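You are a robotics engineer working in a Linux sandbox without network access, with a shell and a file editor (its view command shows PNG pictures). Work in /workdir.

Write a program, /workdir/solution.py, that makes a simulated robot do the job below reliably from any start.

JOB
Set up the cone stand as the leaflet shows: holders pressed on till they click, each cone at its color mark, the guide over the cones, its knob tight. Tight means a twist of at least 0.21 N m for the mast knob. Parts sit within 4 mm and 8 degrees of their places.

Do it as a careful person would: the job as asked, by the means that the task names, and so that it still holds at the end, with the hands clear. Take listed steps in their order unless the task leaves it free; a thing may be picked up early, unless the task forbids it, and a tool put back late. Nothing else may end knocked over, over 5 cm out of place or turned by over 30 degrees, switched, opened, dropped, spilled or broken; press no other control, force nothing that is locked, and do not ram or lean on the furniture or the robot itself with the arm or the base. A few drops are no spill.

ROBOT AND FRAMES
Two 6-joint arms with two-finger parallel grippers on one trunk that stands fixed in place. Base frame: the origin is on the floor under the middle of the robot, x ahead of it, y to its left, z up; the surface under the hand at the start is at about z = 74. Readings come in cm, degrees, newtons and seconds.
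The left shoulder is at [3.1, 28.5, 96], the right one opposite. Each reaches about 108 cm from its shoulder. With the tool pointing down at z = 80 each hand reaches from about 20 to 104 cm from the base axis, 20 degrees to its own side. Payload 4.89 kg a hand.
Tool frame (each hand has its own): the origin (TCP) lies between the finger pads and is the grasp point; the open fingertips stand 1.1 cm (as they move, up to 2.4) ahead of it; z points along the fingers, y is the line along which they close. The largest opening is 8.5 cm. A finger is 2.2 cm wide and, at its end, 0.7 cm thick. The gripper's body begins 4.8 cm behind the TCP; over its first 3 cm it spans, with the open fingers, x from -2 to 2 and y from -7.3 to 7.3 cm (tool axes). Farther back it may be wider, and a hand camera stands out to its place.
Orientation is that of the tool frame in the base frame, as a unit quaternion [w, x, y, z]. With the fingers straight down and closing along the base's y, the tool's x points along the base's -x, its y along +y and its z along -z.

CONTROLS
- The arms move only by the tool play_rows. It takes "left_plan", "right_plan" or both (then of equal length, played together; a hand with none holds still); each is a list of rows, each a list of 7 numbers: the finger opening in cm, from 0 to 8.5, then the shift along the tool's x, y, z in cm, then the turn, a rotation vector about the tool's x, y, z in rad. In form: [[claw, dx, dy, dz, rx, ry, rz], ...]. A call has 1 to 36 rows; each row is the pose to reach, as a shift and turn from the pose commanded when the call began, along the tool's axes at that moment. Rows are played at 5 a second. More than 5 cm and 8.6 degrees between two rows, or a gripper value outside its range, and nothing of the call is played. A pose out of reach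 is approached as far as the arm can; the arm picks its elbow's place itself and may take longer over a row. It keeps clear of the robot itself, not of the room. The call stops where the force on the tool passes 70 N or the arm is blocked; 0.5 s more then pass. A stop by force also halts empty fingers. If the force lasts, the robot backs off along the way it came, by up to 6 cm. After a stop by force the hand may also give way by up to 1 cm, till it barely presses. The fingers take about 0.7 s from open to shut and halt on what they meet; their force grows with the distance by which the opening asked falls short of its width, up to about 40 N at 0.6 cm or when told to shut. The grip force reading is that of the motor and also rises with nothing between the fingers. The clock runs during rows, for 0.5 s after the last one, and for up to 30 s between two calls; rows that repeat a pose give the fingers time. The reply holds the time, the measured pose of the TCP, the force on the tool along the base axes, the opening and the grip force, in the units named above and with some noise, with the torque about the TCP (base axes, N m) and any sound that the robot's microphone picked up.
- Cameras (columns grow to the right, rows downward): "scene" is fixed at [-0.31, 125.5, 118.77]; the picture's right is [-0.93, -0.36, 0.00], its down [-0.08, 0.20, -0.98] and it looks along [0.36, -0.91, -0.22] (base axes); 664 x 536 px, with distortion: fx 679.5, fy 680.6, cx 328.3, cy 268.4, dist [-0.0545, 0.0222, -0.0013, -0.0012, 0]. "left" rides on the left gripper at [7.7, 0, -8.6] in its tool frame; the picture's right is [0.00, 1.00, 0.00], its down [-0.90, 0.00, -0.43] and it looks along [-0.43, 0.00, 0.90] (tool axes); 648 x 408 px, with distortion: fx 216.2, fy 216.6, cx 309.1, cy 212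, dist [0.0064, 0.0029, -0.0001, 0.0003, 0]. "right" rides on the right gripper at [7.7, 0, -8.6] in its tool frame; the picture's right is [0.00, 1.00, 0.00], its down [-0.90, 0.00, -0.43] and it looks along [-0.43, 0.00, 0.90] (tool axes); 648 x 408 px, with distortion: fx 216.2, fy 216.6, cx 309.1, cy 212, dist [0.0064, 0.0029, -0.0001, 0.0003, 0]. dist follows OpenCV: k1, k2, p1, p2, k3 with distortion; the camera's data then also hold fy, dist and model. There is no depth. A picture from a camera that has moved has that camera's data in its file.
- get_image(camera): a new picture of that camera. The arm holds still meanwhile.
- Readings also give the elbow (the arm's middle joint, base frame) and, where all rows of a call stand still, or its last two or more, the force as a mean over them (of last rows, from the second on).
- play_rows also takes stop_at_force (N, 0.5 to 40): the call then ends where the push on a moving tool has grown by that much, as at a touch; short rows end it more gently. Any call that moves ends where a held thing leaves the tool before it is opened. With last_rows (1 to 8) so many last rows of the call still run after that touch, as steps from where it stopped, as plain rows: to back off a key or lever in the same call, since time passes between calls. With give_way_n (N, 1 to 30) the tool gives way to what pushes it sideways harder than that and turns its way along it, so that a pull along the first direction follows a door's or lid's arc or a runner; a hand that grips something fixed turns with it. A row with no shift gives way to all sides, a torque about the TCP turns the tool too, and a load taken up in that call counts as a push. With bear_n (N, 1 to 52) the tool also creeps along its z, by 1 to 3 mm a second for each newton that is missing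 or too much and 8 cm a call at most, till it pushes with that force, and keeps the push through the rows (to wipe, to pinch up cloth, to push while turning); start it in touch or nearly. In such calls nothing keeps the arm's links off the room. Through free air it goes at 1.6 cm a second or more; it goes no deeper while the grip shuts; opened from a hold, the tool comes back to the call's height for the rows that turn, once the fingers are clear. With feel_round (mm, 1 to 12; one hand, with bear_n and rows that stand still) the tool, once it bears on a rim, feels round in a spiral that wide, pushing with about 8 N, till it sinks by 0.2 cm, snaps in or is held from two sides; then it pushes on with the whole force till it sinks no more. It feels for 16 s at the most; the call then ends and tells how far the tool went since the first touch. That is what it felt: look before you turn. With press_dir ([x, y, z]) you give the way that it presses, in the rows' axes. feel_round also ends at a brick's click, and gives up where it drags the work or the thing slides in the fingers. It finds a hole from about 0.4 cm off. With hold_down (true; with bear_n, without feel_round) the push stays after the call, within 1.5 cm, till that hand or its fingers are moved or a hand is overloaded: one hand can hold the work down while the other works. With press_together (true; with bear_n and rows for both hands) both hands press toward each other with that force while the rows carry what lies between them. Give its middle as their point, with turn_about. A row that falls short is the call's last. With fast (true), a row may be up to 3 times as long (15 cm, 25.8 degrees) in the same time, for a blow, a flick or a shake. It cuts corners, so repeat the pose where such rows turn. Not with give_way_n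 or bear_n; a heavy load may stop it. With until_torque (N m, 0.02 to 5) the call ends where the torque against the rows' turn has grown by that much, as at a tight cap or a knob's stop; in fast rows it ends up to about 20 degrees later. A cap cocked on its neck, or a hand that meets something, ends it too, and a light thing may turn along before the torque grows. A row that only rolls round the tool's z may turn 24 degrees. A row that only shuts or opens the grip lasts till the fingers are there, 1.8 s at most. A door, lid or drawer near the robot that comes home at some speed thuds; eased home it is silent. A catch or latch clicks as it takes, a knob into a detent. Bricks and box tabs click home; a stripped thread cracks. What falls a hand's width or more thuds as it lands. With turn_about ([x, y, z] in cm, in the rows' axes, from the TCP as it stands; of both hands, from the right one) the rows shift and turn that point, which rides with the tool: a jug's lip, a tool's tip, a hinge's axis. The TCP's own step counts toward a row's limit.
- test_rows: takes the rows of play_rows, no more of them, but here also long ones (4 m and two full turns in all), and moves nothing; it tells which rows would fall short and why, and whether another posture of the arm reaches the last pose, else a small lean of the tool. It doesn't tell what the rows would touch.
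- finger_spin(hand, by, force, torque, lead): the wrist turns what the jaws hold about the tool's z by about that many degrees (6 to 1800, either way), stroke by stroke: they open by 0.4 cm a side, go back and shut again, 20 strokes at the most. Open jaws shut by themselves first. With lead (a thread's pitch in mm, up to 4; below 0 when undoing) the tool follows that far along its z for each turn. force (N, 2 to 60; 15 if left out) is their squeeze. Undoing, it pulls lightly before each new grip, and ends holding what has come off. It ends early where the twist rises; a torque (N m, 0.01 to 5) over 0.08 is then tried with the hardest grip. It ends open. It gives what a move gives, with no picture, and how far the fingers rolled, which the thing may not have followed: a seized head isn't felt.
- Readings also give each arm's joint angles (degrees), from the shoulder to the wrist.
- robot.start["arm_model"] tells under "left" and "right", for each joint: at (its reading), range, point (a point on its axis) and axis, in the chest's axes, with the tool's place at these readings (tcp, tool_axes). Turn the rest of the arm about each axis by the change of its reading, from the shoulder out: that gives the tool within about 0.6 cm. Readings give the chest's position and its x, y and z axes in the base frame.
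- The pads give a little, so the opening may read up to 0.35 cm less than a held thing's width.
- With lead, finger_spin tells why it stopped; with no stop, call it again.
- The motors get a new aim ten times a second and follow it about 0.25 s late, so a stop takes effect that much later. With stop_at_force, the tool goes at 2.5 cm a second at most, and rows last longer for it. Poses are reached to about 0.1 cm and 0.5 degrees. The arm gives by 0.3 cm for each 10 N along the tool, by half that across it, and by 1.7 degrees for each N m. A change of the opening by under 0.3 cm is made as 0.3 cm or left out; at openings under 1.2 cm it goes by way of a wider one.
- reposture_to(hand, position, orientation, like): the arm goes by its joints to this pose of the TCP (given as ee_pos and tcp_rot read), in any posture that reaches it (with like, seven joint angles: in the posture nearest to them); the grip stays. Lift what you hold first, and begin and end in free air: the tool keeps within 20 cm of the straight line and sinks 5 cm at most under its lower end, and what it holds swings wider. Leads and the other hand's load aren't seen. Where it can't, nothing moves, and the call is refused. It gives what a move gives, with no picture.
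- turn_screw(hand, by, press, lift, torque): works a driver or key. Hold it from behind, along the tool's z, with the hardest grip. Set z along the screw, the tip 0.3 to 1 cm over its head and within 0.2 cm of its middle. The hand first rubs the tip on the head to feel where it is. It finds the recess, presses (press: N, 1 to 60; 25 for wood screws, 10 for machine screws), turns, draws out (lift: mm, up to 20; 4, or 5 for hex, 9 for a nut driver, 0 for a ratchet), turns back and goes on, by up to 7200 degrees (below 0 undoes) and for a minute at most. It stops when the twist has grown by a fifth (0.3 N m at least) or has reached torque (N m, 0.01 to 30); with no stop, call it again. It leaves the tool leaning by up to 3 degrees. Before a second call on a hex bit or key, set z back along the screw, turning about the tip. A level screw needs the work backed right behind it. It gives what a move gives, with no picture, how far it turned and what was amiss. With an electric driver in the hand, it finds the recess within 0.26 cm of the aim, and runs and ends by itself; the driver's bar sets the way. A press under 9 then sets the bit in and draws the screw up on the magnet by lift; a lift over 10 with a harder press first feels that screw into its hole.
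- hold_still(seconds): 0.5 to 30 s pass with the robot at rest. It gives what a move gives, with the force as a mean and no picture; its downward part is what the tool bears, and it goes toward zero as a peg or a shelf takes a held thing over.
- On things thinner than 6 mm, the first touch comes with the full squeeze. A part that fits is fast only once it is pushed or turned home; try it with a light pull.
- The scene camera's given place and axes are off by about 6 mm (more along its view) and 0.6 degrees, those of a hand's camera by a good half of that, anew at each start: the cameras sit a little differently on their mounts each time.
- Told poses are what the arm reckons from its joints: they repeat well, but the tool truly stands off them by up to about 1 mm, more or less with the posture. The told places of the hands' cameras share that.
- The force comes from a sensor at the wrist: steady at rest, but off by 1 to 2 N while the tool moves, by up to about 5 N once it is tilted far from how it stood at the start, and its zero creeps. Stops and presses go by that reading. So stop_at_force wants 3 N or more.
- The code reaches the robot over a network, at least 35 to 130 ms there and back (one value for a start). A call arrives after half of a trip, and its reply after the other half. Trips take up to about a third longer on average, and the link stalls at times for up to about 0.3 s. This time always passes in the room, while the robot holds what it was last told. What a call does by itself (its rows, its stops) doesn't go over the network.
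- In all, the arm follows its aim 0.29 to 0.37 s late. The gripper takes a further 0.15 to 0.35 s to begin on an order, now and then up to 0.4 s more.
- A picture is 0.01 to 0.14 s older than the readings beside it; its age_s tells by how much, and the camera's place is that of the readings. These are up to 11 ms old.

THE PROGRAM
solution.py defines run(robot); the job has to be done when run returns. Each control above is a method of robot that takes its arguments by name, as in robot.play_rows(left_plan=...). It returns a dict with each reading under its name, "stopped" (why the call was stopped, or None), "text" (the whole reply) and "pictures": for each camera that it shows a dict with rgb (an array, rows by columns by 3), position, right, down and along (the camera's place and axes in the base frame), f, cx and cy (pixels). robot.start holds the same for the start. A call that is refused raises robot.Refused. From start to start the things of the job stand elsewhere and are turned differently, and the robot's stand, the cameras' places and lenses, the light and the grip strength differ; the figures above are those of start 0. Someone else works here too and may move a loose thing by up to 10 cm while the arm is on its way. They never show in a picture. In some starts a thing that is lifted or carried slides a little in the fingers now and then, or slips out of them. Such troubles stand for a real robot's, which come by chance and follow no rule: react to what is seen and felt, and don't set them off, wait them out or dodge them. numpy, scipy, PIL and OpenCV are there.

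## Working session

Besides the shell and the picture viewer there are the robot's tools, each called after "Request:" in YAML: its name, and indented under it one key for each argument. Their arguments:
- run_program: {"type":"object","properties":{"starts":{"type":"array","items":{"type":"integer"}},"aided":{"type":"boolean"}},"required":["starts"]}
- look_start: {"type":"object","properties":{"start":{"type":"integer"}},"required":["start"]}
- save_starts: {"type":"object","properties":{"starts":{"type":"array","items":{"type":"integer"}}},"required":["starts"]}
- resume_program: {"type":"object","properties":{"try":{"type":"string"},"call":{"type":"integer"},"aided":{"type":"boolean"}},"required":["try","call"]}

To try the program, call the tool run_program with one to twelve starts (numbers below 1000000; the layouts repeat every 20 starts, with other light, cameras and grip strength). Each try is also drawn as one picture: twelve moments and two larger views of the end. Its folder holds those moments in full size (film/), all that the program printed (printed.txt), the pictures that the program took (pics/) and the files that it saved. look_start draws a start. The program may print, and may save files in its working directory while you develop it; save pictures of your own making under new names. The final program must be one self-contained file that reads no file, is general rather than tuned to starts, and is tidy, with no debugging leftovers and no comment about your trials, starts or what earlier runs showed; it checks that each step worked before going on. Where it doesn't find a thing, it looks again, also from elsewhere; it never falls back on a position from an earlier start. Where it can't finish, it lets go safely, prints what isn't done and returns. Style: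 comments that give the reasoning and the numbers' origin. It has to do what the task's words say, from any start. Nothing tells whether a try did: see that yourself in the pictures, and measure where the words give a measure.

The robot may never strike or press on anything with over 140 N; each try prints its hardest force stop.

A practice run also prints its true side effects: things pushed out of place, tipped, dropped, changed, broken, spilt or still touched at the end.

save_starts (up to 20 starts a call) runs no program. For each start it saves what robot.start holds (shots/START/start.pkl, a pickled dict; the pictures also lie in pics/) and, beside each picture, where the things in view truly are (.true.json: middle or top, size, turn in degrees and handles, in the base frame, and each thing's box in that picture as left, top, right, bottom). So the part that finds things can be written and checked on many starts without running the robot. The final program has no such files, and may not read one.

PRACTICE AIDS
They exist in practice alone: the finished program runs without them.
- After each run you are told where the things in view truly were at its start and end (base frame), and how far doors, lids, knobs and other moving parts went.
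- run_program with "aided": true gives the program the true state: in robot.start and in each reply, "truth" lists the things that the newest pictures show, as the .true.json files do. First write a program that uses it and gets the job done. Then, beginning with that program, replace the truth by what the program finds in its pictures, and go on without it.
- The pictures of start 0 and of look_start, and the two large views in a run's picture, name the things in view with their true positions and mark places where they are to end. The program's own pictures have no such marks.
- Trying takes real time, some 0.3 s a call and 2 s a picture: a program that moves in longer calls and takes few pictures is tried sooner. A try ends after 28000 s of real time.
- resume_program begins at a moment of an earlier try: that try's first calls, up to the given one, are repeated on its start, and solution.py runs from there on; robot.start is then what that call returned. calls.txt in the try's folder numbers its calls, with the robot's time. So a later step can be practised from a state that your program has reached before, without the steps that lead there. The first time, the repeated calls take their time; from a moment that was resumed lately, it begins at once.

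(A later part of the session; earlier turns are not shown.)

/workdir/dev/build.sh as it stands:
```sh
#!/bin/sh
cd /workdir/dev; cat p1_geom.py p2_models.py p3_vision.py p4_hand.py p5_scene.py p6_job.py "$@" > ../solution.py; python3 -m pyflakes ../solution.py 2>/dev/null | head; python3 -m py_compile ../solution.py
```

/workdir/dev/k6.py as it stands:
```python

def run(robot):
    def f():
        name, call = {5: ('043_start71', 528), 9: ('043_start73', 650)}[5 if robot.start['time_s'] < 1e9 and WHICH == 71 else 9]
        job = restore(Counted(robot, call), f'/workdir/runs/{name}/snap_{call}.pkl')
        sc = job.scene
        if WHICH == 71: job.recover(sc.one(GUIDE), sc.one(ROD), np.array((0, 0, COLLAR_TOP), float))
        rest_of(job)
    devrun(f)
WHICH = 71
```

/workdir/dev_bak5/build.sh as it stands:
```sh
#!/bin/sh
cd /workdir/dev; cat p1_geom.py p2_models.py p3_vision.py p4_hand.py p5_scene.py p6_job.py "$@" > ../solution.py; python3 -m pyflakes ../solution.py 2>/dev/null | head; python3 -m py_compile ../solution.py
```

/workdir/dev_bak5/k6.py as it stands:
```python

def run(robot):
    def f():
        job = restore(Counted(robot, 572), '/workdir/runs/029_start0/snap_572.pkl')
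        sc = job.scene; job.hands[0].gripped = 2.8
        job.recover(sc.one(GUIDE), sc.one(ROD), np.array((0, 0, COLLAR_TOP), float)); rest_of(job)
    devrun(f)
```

Request:
resume_program:
  try: "043_start73"
  call: 650
  aided: true

```text
start 73: the program ran to its end; ended at 1722 s after 268 calls; force stops 0; side effects: none; picture: runs/044_start73/film.png
truly, at the start (base frame, cm): cone stand base middle [72.7, 9.6, 78.7], turned -90.0 degrees; thread cone middle [70.2, 45.4, 80.6], turned -176.0 degrees; thread cone middle [56.9, 36.4, 80.6], turned -92.0 degrees; thread cone middle [69.0, 32.6, 80.6], turned -170.0 degrees; thread cone middle [59.7, 46.3, 80.6], turned -24.0 degrees; lower mast middle [76.8, -12.3, 81.9], turned -90.0 degrees; mast rod middle [76.8, -20.3, 82.7], turned -90.0 degrees; thread guide middle [57.2, 9.5, 77.0], turned -90.0 degrees; cone holder middle [52.6, -14.2, 77.1], turned -64.0 degrees; cone holder middle [54.4, -27.6, 77.1], turned 57.0 degrees; cone holder middle [64.9, -12.6, 77.1], turned -96.0 degrees; cone holder middle [69.7, -30.0, 77.1], turned 103.0 degrees; mast knob middle [58.8, -9.0, 75.8], turned 90.0 degrees; cone stand board middle [66.2, 9.6, 75.6], turned -90.0 degrees
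truly, at the end (base frame, cm): cone stand base middle [72.7, 9.6, 78.7], turned -90.0 degrees; thread cone middle [70.8, 20.9, 82.7], turned 139.0 degrees; thread cone middle [70.9, 13.4, 82.7], turned -122.0 degrees; thread cone middle [70.9, 5.9, 82.7], turned -141.0 degrees; thread cone middle [70.9, -1.7, 82.7], turned -31.0 degrees; lower mast middle [77.1, 9.6, 83.5], turned -90.0 degrees; mast rod middle [76.7, 9.7, 95.3], turned -90.0 degrees; thread guide middle [73.6, 9.6, 100.7], turned -90.0 degrees; cone holder middle [70.9, 13.4, 78.7], turned -99.0 degrees; cone holder middle [70.9, -1.6, 78.7], turned 27.0 degrees; cone holder middle [70.8, 20.8, 78.7], turned -166.0 degrees; cone holder middle [70.9, 5.9, 78.7], turned 52.0 degrees; mast knob middle [76.4, 9.6, 102.8], turned 75.0 degrees
pecks 0 0 
guide: it isn't where it was. | missing [] | DONE cpu 175
```

```bash
cd /workdir/runs/044_start73; grep -v "measure\|turn" dev.txt | cut -c1-170 | head -40; cd ../../dev; sed -i 's/^WHICH = 73/WHICH = 71/' k6.py; ./build.sh x_log.py k6.py
```

```text
SNAP mount guide call 650 cpu 1
MOUNT guide [69.517  2.06  80.074]
   track guide 0.84 [69.502  2.072 80.098] 3.5 46.1 2
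   twins [0.9  0.8  0.66 0.67]
   ends guide 0.2 2
   plan inf None
   drag left [65.059  4.548 79.349] [-3.031  1.75   0.   ] heading 0 tilt 20
   dragged [-3.049  1.542 -0.159] [-0.9 -4.6  7. ] None
   track guide 0.13 [67.2    3.277 80.043] 2.1 46.2 5
Trouble with the guide: it isn't where it was.
SNAP free_hands  call 684 cpu 71
   track base 0.76 [70.968  9.622 74.9  ] 0.4 0.1 14
   track knob 0.89 [58.801 -8.955 74.867] 0.5 0.0 14
   ends False -0.01 0.84 11
   ends False 0.0 0.95 12
   ends False 0.04 1.04 13
   ends False -0.01 1.16 14
   stock guide 3 0.45 [63.323 -0.771 82.183] 2 90 [0.45 0.45 0.42] 14
   twins [0.51 0.36 0.33 0.35]
   ends guide 0.17 14
   truth guide off [ 0. -0.  3.] tilt 90 at [62.2, -0.8, 79.2]
   take_stock ['guide'] True 53 s
SNAP mount guide call 717 cpu 129
MOUNT guide [63.323 -0.771 82.183]
   track guide 0.55 [63.323 -0.771 82.14 ] 1.9 90.1 17
   twins [0.61 0.41 0.45 0.42]
   ends guide 0.32 17
   plan inf (array([59.8  , 39.392, 74.873]), 0)
   pick guide left heading 2 lean 40 tool tilt 50
   track guide 0.55 [63.319 -0.745 82.115] 1.9 90.1 17
   twins [0.61 0.45 0.44 0.4 ]
   ends guide 0.49 17
   track guide 0.59 [63.303 -0.736 82.122] 2.0 90.1 19
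   twins [0.59 0.51 0.42 0.44]
   ends guide 0.57 19
   grip guide [0.94 0.84 0.84 0.22 0.21] pad [0.005 0.018 0.009] foot [0.006 0.024 0.009] rot [-0.188  0.021 -0.058] w 2.81 21
   track guide 0.92 [59.774 39.385 74.907] 0.1 0.1 22
   twins [0.92 0.8  0.64 0.67]
   ends guide 0.69 22
   plan 0.99 False
```

Request:
resume_program:
  try: "043_start71"
  call: 528
  aided: true

```text
start 71: the program ran to its end; ended at 1312 s after 215 calls; force stops 0; side effects: none; picture: runs/045_start71/film.png
truly, at the start (base frame, cm): cone stand base middle [72.9, 5.4, 78.7], turned -90.0 degrees; thread cone middle [71.3, 46.3, 80.6], turned 179.0 degrees; thread cone middle [57.5, 26.4, 80.6], turned -36.0 degrees; thread cone middle [71.1, 29.6, 80.6], turned -104.0 degrees; thread cone middle [61.1, 38.3, 80.6], turned -120.0 degrees; lower mast middle [77.1, -16.6, 81.9], turned -90.0 degrees; mast rod middle [77.1, -24.6, 82.7], turned -90.0 degrees; thread guide middle [57.4, 5.3, 77.0], turned -90.0 degrees; cone holder middle [52.0, -14.9, 77.1], turned -73.0 degrees; cone holder middle [52.1, -28.4, 77.1], turned -130.0 degrees; cone holder middle [61.4, -19.9, 77.1], turned 100.0 degrees; cone holder middle [64.2, -35.5, 77.1], turned -101.0 degrees; mast knob middle [59.0, -13.2, 75.8], turned 90.0 degrees; cone stand board middle [66.4, 5.3, 75.6], turned -90.0 degrees
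truly, at the end (base frame, cm): cone stand base middle [72.9, 5.4, 78.7], turned -90.0 degrees; thread cone middle [70.9, 16.6, 82.7], turned 110.0 degrees; thread cone middle [71.1, 9.1, 82.7], turned -81.0 degrees; thread cone middle [71.2, 1.6, 82.7], turned -150.0 degrees; thread cone middle [71.3, -5.8, 82.7], turned -125.0 degrees; lower mast middle [77.4, 5.4, 83.5], turned -90.0 degrees; mast rod middle [77.0, 5.3, 95.3], turned -90.0 degrees; thread guide middle [73.8, 5.2, 100.7], turned -90.0 degrees; cone holder middle [71.1, 9.1, 78.7], turned -103.0 degrees; cone holder middle [71.1, 1.6, 78.7], turned 153.0 degrees; cone holder middle [71.0, 16.6, 78.7], turned 101.0 degrees; cone holder middle [71.2, -5.8, 78.7], turned -137.0 degrees; mast knob middle [76.6, 5.2, 102.8], turned 81.0 degrees
pecks 0 0 
missing [] | DONE cpu 64
```

```bash
cd /workdir/dev && ls && cat build.sh && wc -l p*.py && cat p1_geom.py p2_models.py
```

```text
build.sh
cal0.pkl
dv.py
e1.py
e2.py
e3.py
e4.py
e5.py
e6.py
e7.py
e8.py
k1.py
k2.py
k3.py
k4.py
k5.py
k6.py
m0.py
m1.py
m2.py
m3.py
m4.py
m5.py
m5lib.py
m6.py
p1_geom.py
p2_models.py
p3_vision.py
p4_hand.py
p5_scene.py
p6_job.py
pk.py
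sheet.py
sub.py
t1.py
t10.py
t11.py
t12.py
t13.py
t2.py
t3.py
t4.py
t5.py
t6.py
t7.py
t8.py
t9.py
x_drop.py
x_hand.py
x_log.py
xlib.py
#!/bin/sh
cd /workdir/dev; cat p1_geom.py p2_models.py p3_vision.py p4_hand.py p5_scene.py p6_job.py "$@" > ../solution.py; python3 -m pyflakes ../solution.py 2>/dev/null | head; python3 -m py_compile ../solution.py
    78 p1_geom.py
   289 p2_models.py
   337 p3_vision.py
   160 p4_hand.py
   394 p5_scene.py
   754 p6_job.py
    14 pk.py
  2026 total
import itertools
from contextlib import suppress
from dataclasses import dataclass, replace
from functools import cached_property, lru_cache

import cv2
import numpy as np
from scipy.ndimage import gaussian_filter1d, minimum_filter
from scipy.spatial.transform import Rotation

# ---------------------------------------------------------------- geometry (cm, degrees)

X, Y, Z = np.eye(3)


def unit(v):
    return v / np.maximum(np.linalg.norm(v, axis=-1, keepdims=True), 1e-9)


def turn(axis, degrees):
    return Rotation.from_rotvec(unit(np.asarray(axis, float)) * np.radians(degrees)).as_matrix()


def rotvec(R):
    return Rotation.from_matrix(R).as_rotvec()


def swing(a, b):
    """The shortest turn that takes direction a to direction b."""
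    return turn(np.cross(a, b), angle(a, b))


def angle(a, b):
    return np.degrees(np.arccos(np.clip(unit(a) @ unit(b), -1, 1)))


def wrap(degrees, period=360.0):
    return (degrees + period / 2) % period - period / 2


def flat(v):
    """Length of a vector as seen from above."""
    return np.linalg.norm(np.asarray(v)[..., :2], axis=-1)


class Pose:
    """A place p and axes R. pose @ pose chains two, pose @ points moves points."""

    def __init__(self, p=(0, 0, 0), R=np.eye(3)):
        self.p, self.R = np.array(p, float), np.array(R, float)

    def __matmul__(self, other):
        if isinstance(other, Pose):
            return Pose(self.p + self.R @ other.p, self.R @ other.R)
        return np.asarray(other, float) @ self.R.T + self.p

    def inv(self):
        return Pose(-self.R.T @ self.p, self.R.T)

    def shifted(self, d):
        return Pose(self.p + d, self.R)

    def nudged(self, twist):
        return Pose(self.p + twist[:3], Rotation.from_rotvec(twist[3:]).as_matrix() @ self.R)

    @property
    def yaw(self):
        return np.degrees(np.arctan2(self.R[1, 0] - self.R[0, 1], self.R[0, 0] + self.R[1, 1]))

    @property
    def up(self):
        return self.R[:, 2]

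    @property
    def tilt(self):
        return angle(self.up, Z)


# ---------------------------------------------------------------- shapes of the kit

BRIGHT, DARK, EITHER = 1, -1, 0   # how the inner side of an edge compares with the outer side


def moved_edges(edges, pose):
    return np.hstack([pose @ edges[:, :3], edges[:, 3:6] @ pose.R.T, edges[:, 6:9] @ pose.R.T, edges[:, 9:]])


class Shape:
    """The edges of a part that show in a picture, and convex solids that say what it hides.

    Its origin is the middle of its foot, z is up, and x points to the back of the stand.
    """

    def __init__(self, spacing=0.3):
        self.spacing = spacing
        self.edges = np.zeros((0, 10))   # point, tangent, outward direction, polarity
        self.barrels = []                # round flanks, whose outline depends on the viewpoint
        self.solids = []                 # each an array of planes n . x <= d
        self.hull = np.zeros((0, 3))     # points about 1.5 cm apart along the solids' borders
        self.off_foot = self             # how it looks when it is tipped over or in the air

    def _add(self, points, tangents, outward, polarity):
        columns = [np.broadcast_to(a, points.shape) for a in (points, tangents, outward)]
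        self.edges = np.vstack([self.edges, np.hstack([*columns, np.full((len(points), 1), polarity)])])

    def _border(self, a, b):
        self.hull = np.unique(np.vstack([self.hull, np.linspace(a, b, 2 + int(np.linalg.norm(b - a) / 1.5))]), axis=0)

    def line(self, a, b, outward, polarity=EITHER):
        a, b = np.array(a, float), np.array(b, float)
        n = max(3, int(np.linalg.norm(b - a) / self.spacing))
        margin = min(0.2 / np.linalg.norm(b - a), 0.25)   # corners are blurred, so keep off them
        self._add(a + np.linspace(margin, 1 - margin, n)[:, None] * (b - a), unit(b - a), outward, polarity)

    def outline(self, corners, z, polarity=EITHER):
        """A level polygon, corners counter-clockwise."""
        for a, b in zip(corners, corners[1:] + corners[:1]):
            self.line((*a, z), (*b, z), unit(np.array([b[1] - a[1], a[0] - b[0], 0.0])), polarity)

    def circle(self, radius, z, polarity=EITHER, at=(0, 0)):
        a = np.linspace(0, 2 * np.pi, max(16, int(2 * np.pi * radius / self.spacing)), endpoint=False)
        out = np.stack([np.cos(a), np.sin(a), 0 * a], 1)
        self._add(out * radius + (*at, z), np.cross(Z, out), out, polarity)

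    def solid(self, corners, z0, z1):
        planes = [(0, 0, 1, z1), (0, 0, -1, -z0)]
        for a, b in zip(corners, corners[1:] + corners[:1]):
            n = unit(np.array([b[1] - a[1], a[0] - b[0]], float))
            planes.append((*n, 0, n @ a))
            for ends in (((*a, z0), (*b, z0)), ((*a, z1), (*b, z1)), ((*a, z0), (*a, z1))):
                self._border(*np.array(ends, float))
        self.solids.append(np.array(planes, float))

    def prism(self, corners, z0, z1, top=EITHER, foot=None, uprights=None):
        """A solid with its top edges and, where a polarity is given, its foot and upright edges."""
        self.solid(corners, z0, z1)
        self.outline(corners, z1, top)
        if foot is not None:
            self.outline(corners, z0, foot)
        if uprights is not None:
            for c in corners:
                self.line((*c, z0), (*c, z1), unit(np.append(c - np.mean(corners, 0), 0)), uprights)

    def barrel(self, r0, z0, r1, z1, polarity=EITHER, at=(0, 0)):
        """A round solid from radius r0 at height z0 to r1 at z1; polarity None leaves its outline out."""
        a = np.linspace(0, 2 * np.pi, 16, endpoint=False)
        n = unit(np.stack([np.cos(a), np.sin(a), np.full(16, (r0 - r1) / (z1 - z0))], 1))
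        foot = np.stack([np.cos(a), np.sin(a), 0 * a], 1) * r0 * np.cos(np.pi / 16) + (*at, z0)
        self.solids.append(np.vstack([np.c_[n, (n * foot).sum(1)], (0, 0, 1, z1), (0, 0, -1, -z0)]))
        for out in np.stack([np.cos(a), np.sin(a), 0 * a], 1)[::2]:
            self._border(out * r0 + (*at, z0), out * r1 + (*at, z1))
        if polarity is not None:
            self.barrels.append((r0, z0, r1, z1, polarity, at))

    def join(self, other, pose):
        """Adds another shape that stands upright at that pose."""
        z = pose.p[2]
        self.edges = np.vstack([self.edges, moved_edges(other.edges, pose)])
        self.hull = np.vstack([self.hull, pose @ other.hull])
        self.barrels += [(r0, z0 + z, r1, z1 + z, polarity, (pose @ (*at, 0))[:2]) for r0, z0, r1, z1, polarity, at in other.barrels]
        for planes in other.solids:
            normals = planes[:, :3] @ pose.R.T
            self.solids.append(np.c_[normals, planes[:, 3] + normals @ pose.p])

    @cached_property
    def ball(self):
        """Middle and radius of a ball round the solids."""
        middle = (self.hull.min(0) + self.hull.max(0)) / 2
        return middle, np.linalg.norm(self.hull - middle, axis=1).max()

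    def edges_from(self, eye):
        """All edges, with the outlines of the round flanks as seen from eye (in the part's axes)."""
        found = [self.edges]
        for r0, z0, r1, z1, polarity, at in self.barrels:
            e = eye - (*at, 0)
            grazing = (r0 + (r1 - r0) * (e[2] - z0) / (z1 - z0)) / max(flat(e), 1e-6)
            if abs(grazing) < 0.95:
                t = np.linspace(0.08, 0.92, max(3, int((z1 - z0) / self.spacing)))[:, None]
                for a in np.arctan2(e[1], e[0]) + np.arccos(grazing) * np.array([1, -1]):
                    out = np.array([np.cos(a), np.sin(a), 0])
                    low, high = out * r0 + (*at, z0), out * r1 + (*at, z1)
                    rest = np.r_[unit(high - low), out, polarity]
                    found.append(np.hstack([low + t * (high - low), np.tile(rest, (len(t), 1))]))
        return np.vstack(found)

    def entry(self, starts, rays):
        """After what share of its length each ray enters a solid, 1 if it doesn't (all in the part's axes)."""
        first = np.ones(len(rays))
        for planes in self.solids:
            rate = rays @ planes[:, :3].T
            rate = np.where(np.abs(rate) < 1e-9, 1e-9, rate)
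            t = (planes[:, 3] - 0.015 - starts @ planes[:, :3].T) / rate   # 0.015: a part's own edges stay visible
            enter = np.where(rate < 0, t, 0).max(1)
            first = np.where(enter < np.minimum(np.where(rate > 0, t, 1).min(1), first), enter, first)
        return first

    def hides(self, eye, points):
        """Which of the points lie behind one of the solids, seen from eye (all in the part's axes)."""
        rays, (middle, radius) = points - eye, self.ball
        tangent = np.sum((middle - eye) ** 2) - radius ** 2
        if tangent > 0 and (unit(rays) @ (middle - eye) < np.sqrt(tangent)).all():   # all rays pass its ball
            return np.zeros(len(points), bool)
        return self.entry(eye, rays) < 1

    def gap(self, points):
        """How far the points lie outside the solids; near corners this errs on the small side."""
        return np.min([(points @ planes[:, :3].T - planes[:, 3]).max(1) for planes in self.solids], 0)


def rectangle(x0, x1, y0, y1):
    return [(x0, y0), (x1, y0), (x1, y1), (x0, y1)]


def square(side, x=0.0, y=0.0):
    return rectangle(x - side / 2, x + side / 2, y - side / 2, y + side / 2)


# The sizes of the kit, measured in calibrated close-ups of the hand cameras (good to about 0.03 cm).
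PIN_Y = (11.25, 3.75, -3.75, -11.25)   # marks 1 to 4; the base's origin lies in the middle of this row
PLATE_TOP, PIN_TOP = 1.6, 7.6
SOCKET_X, SOCKET_TOP = 6.4, 4.6
MARK_X = -4.0
HOLDER_TOP, FLANGE_TOP = 4.5, 0.5
CONE_TOP = 11.4
MAST_TOP, MAST_BORE = 14.0, 3.0
COLLAR_TOP, ROD_SHOULDER, ROD_TOP = 12.15, 14.25, 15.55
HUB_TOP, BAR_TOP = 2.2, 1.2
GUIDE_REST = 1.0                       # the guide lies on blocks this high
KNOB_TOP = 1.83
STAND_TOP = 29.0                       # when it is complete
BOARD_HALF, BOARD_THICK = np.array([16.0, 42.0]), 0.9


def board_shape():
    """The board that the kit is laid out on: a dark mat in a pale rim, 0.6 cm wide. Its origin is on top."""
    s, (x, y) = Shape(1.5), BOARD_HALF
    s.solid(rectangle(-x, x, -y, y), -BOARD_THICK, 0)
    s.outline(rectangle(0.6 - x, x - 0.6, 0.6 - y, y - 0.6), 0, DARK)
    return s


def leaflet_shape():
    """An A3 sheet on its prop. Its origin is the middle of its lower edge."""
    s = Shape(1.0)
    s.solid(rectangle(0, 15, -21, 21), 0, 29.7)
    s.line((0, -21, 0), (0, 21, 0), -Z)
    for side in (1, -1):
        s.line((0, 21 * side, 0), (0, 21 * side, 29.7), Y * side, BRIGHT)
    return s


def base_shape():
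    s = Shape(0.5)
    s.solid([(-4.9, -15.2), (4.0, -15.2), (8.4, -3.8), (8.4, 3.8), (4.0, 15.2), (-4.9, 15.2)], 0, PLATE_TOP)
    s.line((-4.95, -13.5, PLATE_TOP - 0.15), (-4.95, 13.5, PLATE_TOP - 0.15), -X)
    s.line((8.4, -3.2, PLATE_TOP), (8.4, 3.2, PLATE_TOP), X)
    for side in (1, -1):
        s.line((-3, 15.38 * side, PLATE_TOP), (2.6, 15.38 * side, PLATE_TOP), Y * side)
        s.line((4.63, 13.73 * side, PLATE_TOP), (8.03, 4.73 * side, PLATE_TOP), unit(np.array([9.0, 3.4 * side, 0])))
    s.spacing = 0.3
    s.prism(square(3.2, SOCKET_X), PLATE_TOP, SOCKET_TOP, uprights=EITHER)
    s.outline(square(1.86, SOCKET_X), SOCKET_TOP, DARK)
    for y in PIN_Y:
        z = PLATE_TOP + 0.05   # the marks are labels; their front edges blend with that of the plate
        s.line((MARK_X + 0.7, y - 2, z), (MARK_X + 0.7, y + 2, z), X)
        for side in (1, -1):
            s.line((MARK_X - 0.7, y + 2 * side, z), (MARK_X + 0.7, y + 2 * side, z), Y * side)
        s.barrel(0.3, PLATE_TOP, 0.3, PIN_TOP - 0.7, at=(0, y))
    return s


def holder_shape(standing=True):
    """While it stands, the flange's side is as dark as the mat; else it is as bright as its top."""
    s = Shape(0.25)
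    s.off_foot = holder_shape(False) if standing else s
    s.barrel(2.4, 0, 2.4, FLANGE_TOP, None)
    s.barrel(1.72, FLANGE_TOP, 1.38, HOLDER_TOP - 0.3)
    s.barrel(1.38, HOLDER_TOP - 0.3, 1.15, HOLDER_TOP, None)
    s.circle(1.15, HOLDER_TOP)
    s.circle(0.3, HOLDER_TOP, DARK)
    if standing:
        s.circle(2.42, FLANGE_TOP, BRIGHT)
    else:
        s.circle(2.39, 0)
        s.circle(0.38, 0, DARK)
    return s


def cone_shape():
    s = Shape(0.3)
    s.barrel(2.25, 0, 2.2, 1.1, None)
    s.barrel(2.9, 1.1, 2.05, 9.8)
    s.barrel(1.25, 9.8, 1.15, CONE_TOP, None)
    s.circle(2.82, 1.25)
    s.circle(1.16, CONE_TOP)
    s.circle(0.81, CONE_TOP, DARK)
    s.circle(1.28, 10.5)
    return s


def mast_shape():
    s = Shape(0.3)
    s.prism(square(1.78), 0, MAST_TOP, foot=EITHER, uprights=EITHER)
    s.outline(square(1.22), MAST_TOP, DARK)
    return s


def rod_shape():
    s = Shape(0.25)
    s.prism(square(2.6), COLLAR_TOP - 0.2, COLLAR_TOP, foot=EITHER)
    s.prism(square(1.18), 0, ROD_SHOULDER, foot=EITHER, uprights=EITHER)
    s.barrel(0.28, ROD_SHOULDER, 0.28, ROD_TOP)
    return s


def guide_shape():
    """A hub, an arm and a bar with four eyes, all flush at the foot."""
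    s = Shape(0.3)
    s.prism(square(2.78), 0, HUB_TOP, uprights=EITHER)
    s.outline(square(2.7), 0)   # drawn in a little, so that it shows only when the guide lies on its back
    s.solid(rectangle(-SOCKET_X, -1.39, -0.7, 0.7), 0, BAR_TOP)
    for z in (0, HUB_TOP):
        s.outline(square(1.25), z, DARK)
    for side, z in itertools.product((1, -1), (0, BAR_TOP)):
        s.line((0.8 - SOCKET_X, 0.66 * side, z), (-1.4, 0.66 * side, z), Y * side)
    s.spacing = 0.5
    s.prism(rectangle(-SOCKET_X - 0.8, -SOCKET_X + 0.8, -12.8, 12.8), 0, BAR_TOP, BRIGHT, BRIGHT)
    for y, z in itertools.product(PIN_Y, (0, BAR_TOP)):
        s.circle(0.33, z, DARK, (-SOCKET_X, y))
    return s


def knob_shape():
    s = Shape(0.2)
    s.barrel(1.44, 0, 1.48, KNOB_TOP - 0.3, DARK)
    s.barrel(1.48, KNOB_TOP - 0.3, 1.2, KNOB_TOP, None)
    s.circle(1.42, 0.08, DARK)
    s.circle(1.2, KNOB_TOP)
    return s


def block_shape(z0, z1, *outlines):
    s = Shape()
    for corners in outlines:
        s.solid(corners, z0, z1)
    return s


def fingertip(opening):
    """How far the fingertips stand ahead of the TCP: they swing on 5.7 cm links, from 1.1 (open) to 2.4."""
    return 2.4 - 5.715 + np.sqrt(5.715 ** 2 - (opening / 2 - 0.6) ** 2)


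@lru_cache(8)
def gripper_shape(opening):
    """Solids for what the hand hides from its own camera; on the large side, as edges close to it mislead."""
    s, tip, w = Shape(), fingertip(opening), opening / 2
    for side in (1, -1):
        s.solid(rectangle(-1.2, 1.2, *sorted((side * (w - 0.12), side * (w + 1.0)))), tip - 3.9, tip + 0.1)
        s.solid(rectangle(-0.9, 0.9, *sorted((side * (w + 0.5), side * (w + 1.7)))), tip - 4.0, tip - 1.8)
        s.solid(rectangle(-1.5, 1.5, *sorted((side * (w + 0.3), side * (w + 3.4)))), -9.0, tip - 4.0)
        s.solid(rectangle(-2.1, 2.1, *sorted((side * (w + 0.1), side * (w + 1.8)))), -9.0, tip - 3.7)
    s.solid(rectangle(-2.1, 2.1, -w - 0.5, w + 0.5), -9.0, -5.3)
    s.solid(rectangle(-3.2, 3.2, -4.0, 4.0), -12.0, -6.3)
    return s
```

```bash
cd /workdir/dev && cat p3_vision.py
```

```text
# ---------------------------------------------------------------- measuring in pictures

DIRECTIONS = 16   # into which edges are sorted for the search
REACHES = (6, 4, 3, 2, 1.5, 1.5)   # px across an edge that the rounds of a fit look for it
ENOUGH = 25       # edge points that must show to tell whether a part is there


def camera_pose(picture):
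    axes = np.stack([picture["right"], picture["down"], picture["along"]], 1)
    return Pose(picture["position"], Rotation.from_matrix(axes).as_matrix())


class View:
    """One picture, with the camera's place corrected by the calibrated error of its mount."""

    def __init__(self, picture, told, mount, hand):
        self.told, self.camera = told, told @ mount
        self.focal = np.array([picture["f"], picture.get("fy", picture["f"])])
        self.centre = np.array([picture["cx"], picture["cy"]])
        self.dist = picture.get("dist", np.zeros(5))
        self.rgb = np.asarray(picture["rgb"], np.float32)
        self.hand = hand   # (shape, pose) of the gripper, which is always in the picture

    def project(self, points):
        q = self.camera.inv() @ points
        depth = np.maximum(q[..., 2], 0.1)
        x, y = np.clip(q[..., 0] / depth, -3, 3), np.clip(q[..., 1] / depth, -3, 3)
        k1, k2, p1, p2, k3 = self.dist
        r = x * x + y * y
        radial = 1 + r * (k1 + r * (k2 + r * k3))
        bent = [x * radial + 2 * p1 * x * y + p2 * (r + 2 * x * x), y * radial + p1 * (r + 2 * y * y) + 2 * p2 * x * y]
        return np.stack(bent, -1) * self.focal + self.centre

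    def pixels(self, points):
        uv = np.clip(np.round(self.project(points)), 0, np.array(self.rgb.shape[1::-1]) - 1).astype(int)
        return uv[..., 1], uv[..., 0]

    def rays(self, uv):
        """The directions (base axes) in which the pixels look."""
        lens = np.array([(self.focal[0], 0, self.centre[0]), (0, self.focal[1], self.centre[1]), (0, 0, 1)])
        xy = cv2.undistortPoints(np.reshape(uv, (-1, 1, 2)).astype(float), lens, np.array(self.dist))[:, 0]
        return unit(np.c_[xy, np.ones(len(xy))]) @ self.camera.R.T

    def sight(self, screens=()):
        """For each pixel how far (up to 200) it sees before the hand or a screen is in the way; 0 at the border."""
        rows, columns = self.rgb.shape[:2]
        uv = np.mgrid[1.5:columns:4, 1.5:rows:4].T
        rays = 200 * self.rays(uv)
        shares = [shape.entry(pose.inv() @ self.camera.p, rays @ pose.R) for shape, pose in (self.hand, *screens)]
        return np.pad(np.kron(np.min(shares, 0).reshape(uv.shape[:2]), np.full((4, 4), 200))[4:rows - 4, 4:columns - 4], 4)

    @cached_property
    def beyond_hand(self):
        return self.sight() > 100

    def shows(self, points, screens=()):
        """Which points lie in the picture and aren't hidden by the hand or by the (shape, pose) screens."""
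        uv = self.project(points)
        seen = (points - self.camera.p) @ self.camera.R[:, 2] > 2
        seen &= ((uv > 4) & (uv < np.array(self.rgb.shape[1::-1]) - 5)).all(1)
        for shape, pose in (self.hand, *screens):
            back = pose.inv()
            seen[seen] = ~shape.hides(back @ self.camera.p, back @ points[seen])
        return seen

    def sample(self, uv, image=None):
        uv = np.asarray(uv, np.float32)
        return cv2.remap(self.rgb if image is None else image, uv[..., 0], uv[..., 1], cv2.INTER_LINEAR,
                         borderMode=cv2.BORDER_REPLICATE)

    def edges(self, shape, pose):
        """The edges (base frame) that the shape turns to the camera."""
        eye = pose.inv() @ self.camera.p
        edges = (shape.off_foot if pose.tilt > 40 else shape).edges_from(eye)
        return moved_edges(edges[~shape.hides(eye, edges[:, :3])], pose)

    def trace(self, edges):
        """The edges' places, directions and outward normals in the picture."""
        uv, ahead, outside = self.project(edges[:, :3] + 0.01 * np.array([0 * edges[:, :3], edges[:, 3:6], edges[:, 6:9]]))
        along = unit(ahead - uv)
        normal = along[:, ::-1] * (1, -1)
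        return uv, along, normal * np.where(((outside - uv) * normal).sum(1) < 0, -1, 1)[:, None]

    def match(self, shape, pose, reach, screens=()):
        """Looks across each visible edge of the shape, up to reach pixels, for its edge in the picture.

        Returns the edges, their normals in the picture, how far off the edge was found, and a weight
        from 0 (none found) to 1 (a clear one).
        """
        edges = self.edges(shape, pose)
        edges = edges[self.shows(edges[:, :3], screens)]
        uv, along, normal = self.trace(edges)
        if not len(edges):
            return edges, normal, np.zeros(0), np.zeros(0)
        steps = np.arange(-np.ceil(reach) - 2, np.ceil(reach) + 2.1, 0.5)
        across = uv[:, None] + steps[:, None] * normal[:, None]
        profile = np.mean([self.sample(across + k * along[:, None]) for k in (-1, 0, 1)], 0)
        slope = 2 * gaussian_filter1d(profile, 1.2, axis=1, order=1, mode="nearest")
        polarity = edges[:, 9:10]
        strength = np.where(polarity == EITHER, np.sqrt((slope ** 2).mean(2)), -polarity * slope.mean(2))
        # Contrast counts against the brightness nearby, so that an edge in shadow is as good as one in the light.
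        contrast = strength / (gaussian_filter1d(profile.mean(2), 3, axis=1, mode="nearest") + 30)
        clarity = np.clip((contrast - 0.012) / 0.05, 0, 1)
        peak = (strength >= np.roll(strength, 1, 1)) & (strength > np.roll(strength, -1, 1)) & (np.abs(steps) <= reach)
        merit = peak * clarity * np.sqrt(np.maximum(contrast, 0)) * np.exp(-(steps / reach) ** 2)
        row, best = np.arange(len(uv)), np.clip(merit.argmax(1), 1, len(steps) - 2)
        a, b, c = (strength[row, best + k] for k in (-1, 0, 1))
        offset = steps[best] + 0.5 * np.clip(0.5 * (a - c) / np.minimum(a - 2 * b + c, -1e-6), -1, 1)
        return edges, normal, offset, clarity[row, best] * (merit[row, best] > 0)

    @cached_property
    def edge_maps(self):
        """How clear an edge lies within 2 px of each pixel (0 to 255), by [polarity matters, its normal's direction]."""
        smooth = cv2.GaussianBlur(self.rgb, (0, 0), 0.8)
        du, dv = cv2.Sobel(smooth, -1, 1, 0, scale=1 / 8), cv2.Sobel(smooth, -1, 0, 1, scale=1 / 8)
        level = cv2.GaussianBlur(smooth.mean(2), (0, 0), 1.5) + 30
        steepest = np.sqrt((du ** 2 + dv ** 2).mean(2))
        maps = np.zeros((2, DIRECTIONS, *level.shape), np.uint8)
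        for k in range(DIRECTIONS):
            a = 2 * np.pi * k / DIRECTIONS
            slope = du * float(np.cos(a)) + dv * float(np.sin(a))
            either = np.sqrt((slope ** 2).mean(2))
            for matters, strength in enumerate((either, -slope.mean(2))):
                clarity = np.clip((strength / level - 0.012) / 0.06, 0, 1) * (either > 0.92 * steepest)
                maps[matters, k] = 255 * cv2.GaussianBlur(cv2.dilate(clarity, np.ones((3, 3))), (0, 0), 0.8)
        return maps

    def votes(self, shape, pose, shifts, sight):
        """For each shift of the pose the sum of clarity along the shape's edges, and how many points that sums."""
        edges = self.edges(shape, pose)
        edges = edges[np.linspace(0, len(edges) - 1, min(len(edges), 80)).astype(int)]
        normal = self.trace(edges)[2] * np.where(edges[:, 9:10] == DARK, -1, 1)
        direction = np.round(np.arctan2(normal[:, 1], normal[:, 0]) / (2 * np.pi) * DIRECTIONS).astype(int) % DIRECTIONS
        points = edges[:, :3] + shifts[:, None]
        v, u = self.pixels(points)
        seen = sight[v, u] > np.linalg.norm(points - self.camera.p, axis=2) - 0.3
        return (seen * self.edge_maps[(edges[:, 9] != EITHER).astype(int), direction, v, u]).sum(1) / 255, seen.sum(1)

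    @cached_property
    def segments(self):
        """The rays (base axes) to both ends of each straight edge of 15 px or more, found in red and in blue."""
        detector, ends = cv2.createLineSegmentDetector(cv2.LSD_REFINE_STD, 0.8, 0.6, 1.0), [np.zeros((0, 2, 2))]
        for channel in (0, 2):
            found = detector.detect(np.uint8(255 * np.sqrt(self.rgb[..., channel] / 255)))[0]
            ends += [] if found is None else [found.reshape(-1, 2, 2)]
        ends = np.vstack(ends)
        u, v = ends.mean(1).astype(int).T
        ends = ends[(np.linalg.norm(ends[:, 1] - ends[:, 0], axis=1) > 15) & self.beyond_hand[v, u]]
        return self.rays(ends).reshape(-1, 2, 3) if len(ends) else np.zeros((0, 2, 3))

    def clarity(self, points, directions):
        """How clear an edge is seen at the points along the directions (0 to 1), or 0.3 where the hand is in the way."""
        du, dv = np.moveaxis(self.project(points + 0.01 * directions) - self.project(points), -1, 0)
        normal = np.round(np.arctan2(du, -dv) / (2 * np.pi) * DIRECTIONS).astype(int) % DIRECTIONS
        v, u = self.pixels(points)
        return np.where(self.beyond_hand[v, u], self.edge_maps[0, normal, v, u] / 255, 0.3)

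    def gradient(self, points, normal):
        """Pixels along the normal for each cm that the points move (base axes)."""
        uv = self.project(points)
        return np.stack([((self.project(points + 0.01 * a) - uv) * normal).sum(1) for a in (X, Y, Z)], 1) / 0.01


class Belief:
    """What is known of a pose before looking.

    sigma is in cm and degrees, along and about the given axes; the shifts are those of pivot, a point of the part.
    """

    def __init__(self, pose, sigma, axes=np.eye(3), pivot=(0, 0, 0)):
        self.pose = pose
        at_pivot = np.eye(6)
        at_pivot[:3, 3:] = np.cross(np.eye(3), pose.R @ pivot).T
        scaled = at_pivot.T @ np.kron(np.eye(2), axes) / np.r_[sigma[:3], np.radians(sigma[3:])]
        self.information = scaled @ scaled.T

    def pull(self, pose):
        return self.information @ np.r_[self.pose.p - pose.p, rotvec(self.pose.R @ pose.R.T)]


EDGE_NOISE = 0.6   # px; more than one edge point's scatter, since neighbours share their errors


def edge_rows(view, shape, pose, reach, screens):
    """One weighted linear equation for each edge found: by the part's twist, by the camera's, and the misfit."""
    edges, normal, offset, weight = view.match(shape, pose, reach, screens)
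    points = edges[:, :3]
    g = view.gradient(points, normal)
    w = np.sqrt(weight / (1 + (offset / (0.3 * reach)) ** 2) ** 2) / (EDGE_NOISE * max(1, reach / 2))
    by_part = np.hstack([g, np.cross(points - pose.p, g)])
    by_camera = -np.hstack([g @ view.told.R, np.cross(points - view.camera.p, g) @ view.told.R])
    return by_part * w[:, None], by_camera * w[:, None], offset * w


def fit(shape, belief, views, screens=(), reaches=REACHES, start=None):
    """Moves a shape till its edges lie on those in the pictures (Gauss-Newton, with a narrowing search)."""
    pose = start or belief.pose
    for reach in reaches:
        H, b = belief.information.copy(), belief.pull(pose)
        for view in views:
            J, _, misfit = edge_rows(view, shape, pose, reach, screens)
            H, b = H + J.T @ J, b + J.T @ misfit
        pose = pose.nudged(np.linalg.solve(H, b))
    return pose


def support(shape, pose, views, screens=()):
    """For each visible edge point how well the pictures bear it out to within a pixel, from 0 to 1."""
    hits = []
    for view in views:
        slack = np.hypot(0.9, 0.06 * view.focal[0] / np.linalg.norm(view.camera.p - pose.p))   # and 0.06 cm of the shape
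        _, _, offset, weight = view.match(shape, pose, 2 * slack, screens)
        hits.append(np.minimum(2 * weight, 1) * np.exp(-(offset / slack) ** 2))
    return np.concatenate(hits)


def agreement(shape, pose, views, screens=()):
    """The share of the visible edge points that the pictures bear out, lowered where there are few."""
    hits = support(shape, pose, views, screens)
    return hits.sum() / max(len(hits), ENOUGH)


def tally(shape, pose, shifts, views, sights):
    """For each shift of the pose the mean clarity along the shape's edges, lowered where little of it shows."""
    sums, counts = zip(*(view.votes(shape, pose, shifts, sight) for view, sight in zip(views, sights)))
    return sum(sums) / np.maximum(sum(counts), 30 * len(views))


def search(shape, ways, middle, half, views, screens=(), settle=None):
    """Yields, likeliest first, poses of a shape that rests in one of the ways (poses) within half (x, y) of middle.

    settle(way, places) may give the height that it takes at each place, or nan where it wouldn't stay.
    """
    top = middle + Z * max((way @ shape.hull)[:, 2].max() for way in ways)
    step = 3 * min(np.linalg.norm(view.camera.p - top) / view.focal[0] for view in views)   # edge_maps forgives 2 px
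    n = 16   # which edges face a camera is worked out once for a tile of n by n places
    nx, ny = np.ceil(2 * np.array(half) / (step * n)).astype(int)
    cells = np.moveaxis(np.mgrid[:nx * n, :ny * n, :1], 0, -1).reshape(nx, n, ny, n, 3).swapaxes(1, 2).reshape(-1, n * n, 3)
    tiles, found = middle + step * (cells - cells.mean((0, 1))), []
    sights = [view.sight(screens) for view in views]
    for way in ways:
        if settle:
            tiles[..., 2] = settle(way, tiles)
        for places in tiles:
            places = places[~np.isnan(places[:, 2])]
            if len(places):
                typical = np.median(places, 0)
                scores = tally(shape, way.shifted(typical), places - typical, views, sights)
                found += [(scores[k], way, places[k]) for k in np.argsort(-scores)[:12]]
    told = []
    for _, way, place in sorted(found, key=lambda item: -item[0])[:600]:
        pose = way.shifted(place)
        if all(flat(pose.p - other.p) > 1.2 or angle(pose.up, other.up) > 40 for other in told):
            told.append(pose)
            yield pose


def straight_edges(views, unexplained):
    """Yields both ends of straight edges in space, longest and clearest first, where unexplained(points) holds.

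    Each edge of one picture is cut with the plane of each edge of another; the rest of the pictures tell which pairs are real.
    """
    found = []
    for a, b in itertools.permutations(views, 2):
        planes = unit(np.cross(b.segments[:, 0], b.segments[:, 1]))
        depth = planes @ (b.camera.p - a.camera.p) / (a.segments @ planes.T + 1e-9)
        i, j = np.nonzero(((depth > 8) & (depth < 60)).all(1))
        ends = a.camera.p + depth[i, :, j][..., None] * a.segments[i]
        along = np.einsum("nek,nk->ne", unit(ends - b.camera.p) - b.segments[j, :1], b.segments[j, 1] - b.segments[j, 0])
        along /= np.sum((b.segments[j, 1] - b.segments[j, 0]) ** 2, 1)[:, None]
        overlap = np.ptp(np.clip(along, 0, 1), axis=1) / np.maximum(np.ptp(along, axis=1), 1e-6)
        crossing = np.linalg.norm(np.cross(unit(np.cross(a.segments[i, 0], a.segments[i, 1])), planes[j]), axis=1)
        length = np.linalg.norm(ends[:, 1] - ends[:, 0], axis=1)
        found.append(ends[(overlap > 0.5) & (crossing > 0.12) & (length > 3) & (length < 27)])
    ends = np.vstack(found)
    span = ends[:, 1:] - ends[:, :1]
    points = ends[:, :1] + np.linspace(0.05, 0.95, 10)[:, None] * span
    new = unexplained(points.reshape(-1, 3)).reshape(-1, 10).mean(1)
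    clarity = np.sort([view.clarity(points, span).mean(1) + 0.1 for view in views], 0)[-3:].prod(0) ** (2 / 3)
    merit = (new > 0.6) * new * clarity * np.sqrt(np.minimum(np.linalg.norm(span[:, 0], axis=1), 12))
    while merit.any():
        first, last = ends[merit.argmax()]
        yield first, last
        merit[(np.linalg.norm(np.cross(ends - first, unit(last - first)), axis=2) < 0.7).all(1)] = 0


def search_along(shape, spines, edges, views, screens):
    """Yields, likeliest first, poses that lay one of the shape's spines (long edges, by their ends) on an edge in space."""
    found, sights = [], [view.sight(screens) for view in views]
    for first, last in edges:
        poses, direction = [], unit(last - first)
        for (a, b), sense, roll in itertools.product(np.array(spines, float), (1, -1), range(0, 360, 30)):
            R = turn(direction, roll) @ swing(sense * (b - a), direction)
            slack = abs(np.linalg.norm(b - a) - np.linalg.norm(last - first)) / 2 + 1
            pose, shifts = Pose((first + last - R @ (a + b)) / 2, R), np.outer(np.arange(-slack, slack, 0.3), direction)
            scores = tally(shape, pose, shifts, views, sights)
            poses.append((scores.max(), pose.shifted(shifts[scores.argmax()])))
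        found += sorted(poses, key=lambda item: -item[0])[:3]
    return (pose for _, pose in sorted(found, key=lambda item: -item[0]))


def calibrate(views, things):
    """Finds the error of a hand camera's mount from parts that it saw under several rolls and tilts.

    things is a list of (shape, belief); the parts' poses are refined along with the mount.
    """
    # At first the parts may show further off than a fit reaches. So the last one is searched for in each
    # picture alone, where it seems shifted by the error of its own place less that of the camera's.
    (shape, belief), rows, shifts = things[-1], [0.3 * np.eye(5)], [np.zeros(5)]
    for view in views:
        ray = belief.pose.p - view.told.p
        rows.append(np.c_[np.eye(2), (np.outer(ray / ray[2], Z) - np.eye(3))[:2] @ view.told.R])
        shifts.append((next(search(shape, [Pose(R=belief.pose.R)], belief.pose.p, (3, 3), [view])).p - belief.pose.p)[:2])
    guess = np.linalg.lstsq(np.vstack(rows), np.concatenate(shifts), rcond=None)[0]
    mount, poses = Pose(guess[2:]), [belief.pose.shifted((*guess[:2], 0)) for _, belief in things]
    as_told = Belief(Pose(), (0.5, 0.5, 0.5, 0.5, 0.5, 0.5))   # the mount is off by some mm and tenths of a degree
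    for reach in (12, 10, 8, 8, 6, 4, 3, 2, 2, 1.5, 1.5):
        H, b = np.zeros((6 + 6 * len(things),) * 2), np.zeros(6 + 6 * len(things))
        H[:6, :6], b[:6] = as_told.information, as_told.pull(mount)
        for k, (shape, belief) in enumerate(things):
            own = np.arange(6 * k + 6, 6 * k + 12)
            H[np.ix_(own, own)], b[own] = belief.information, belief.pull(poses[k])
            both = np.r_[:6, own]
            for view in views:
                view.camera = view.told @ mount
                by_part, by_camera, misfit = edge_rows(view, shape, poses[k], reach, ())
                J = np.hstack([by_camera, by_part])
                H[np.ix_(both, both)] += J.T @ J
                b[both] += J.T @ misfit
        step = np.linalg.solve(H, b).reshape(-1, 6)
        mount = mount.nudged(step[0])
        poses = [pose.nudged(twist) for pose, twist in zip(poses, step[1:])]
    for view in views:
        view.camera = view.told @ mount
    return mount, poses
```

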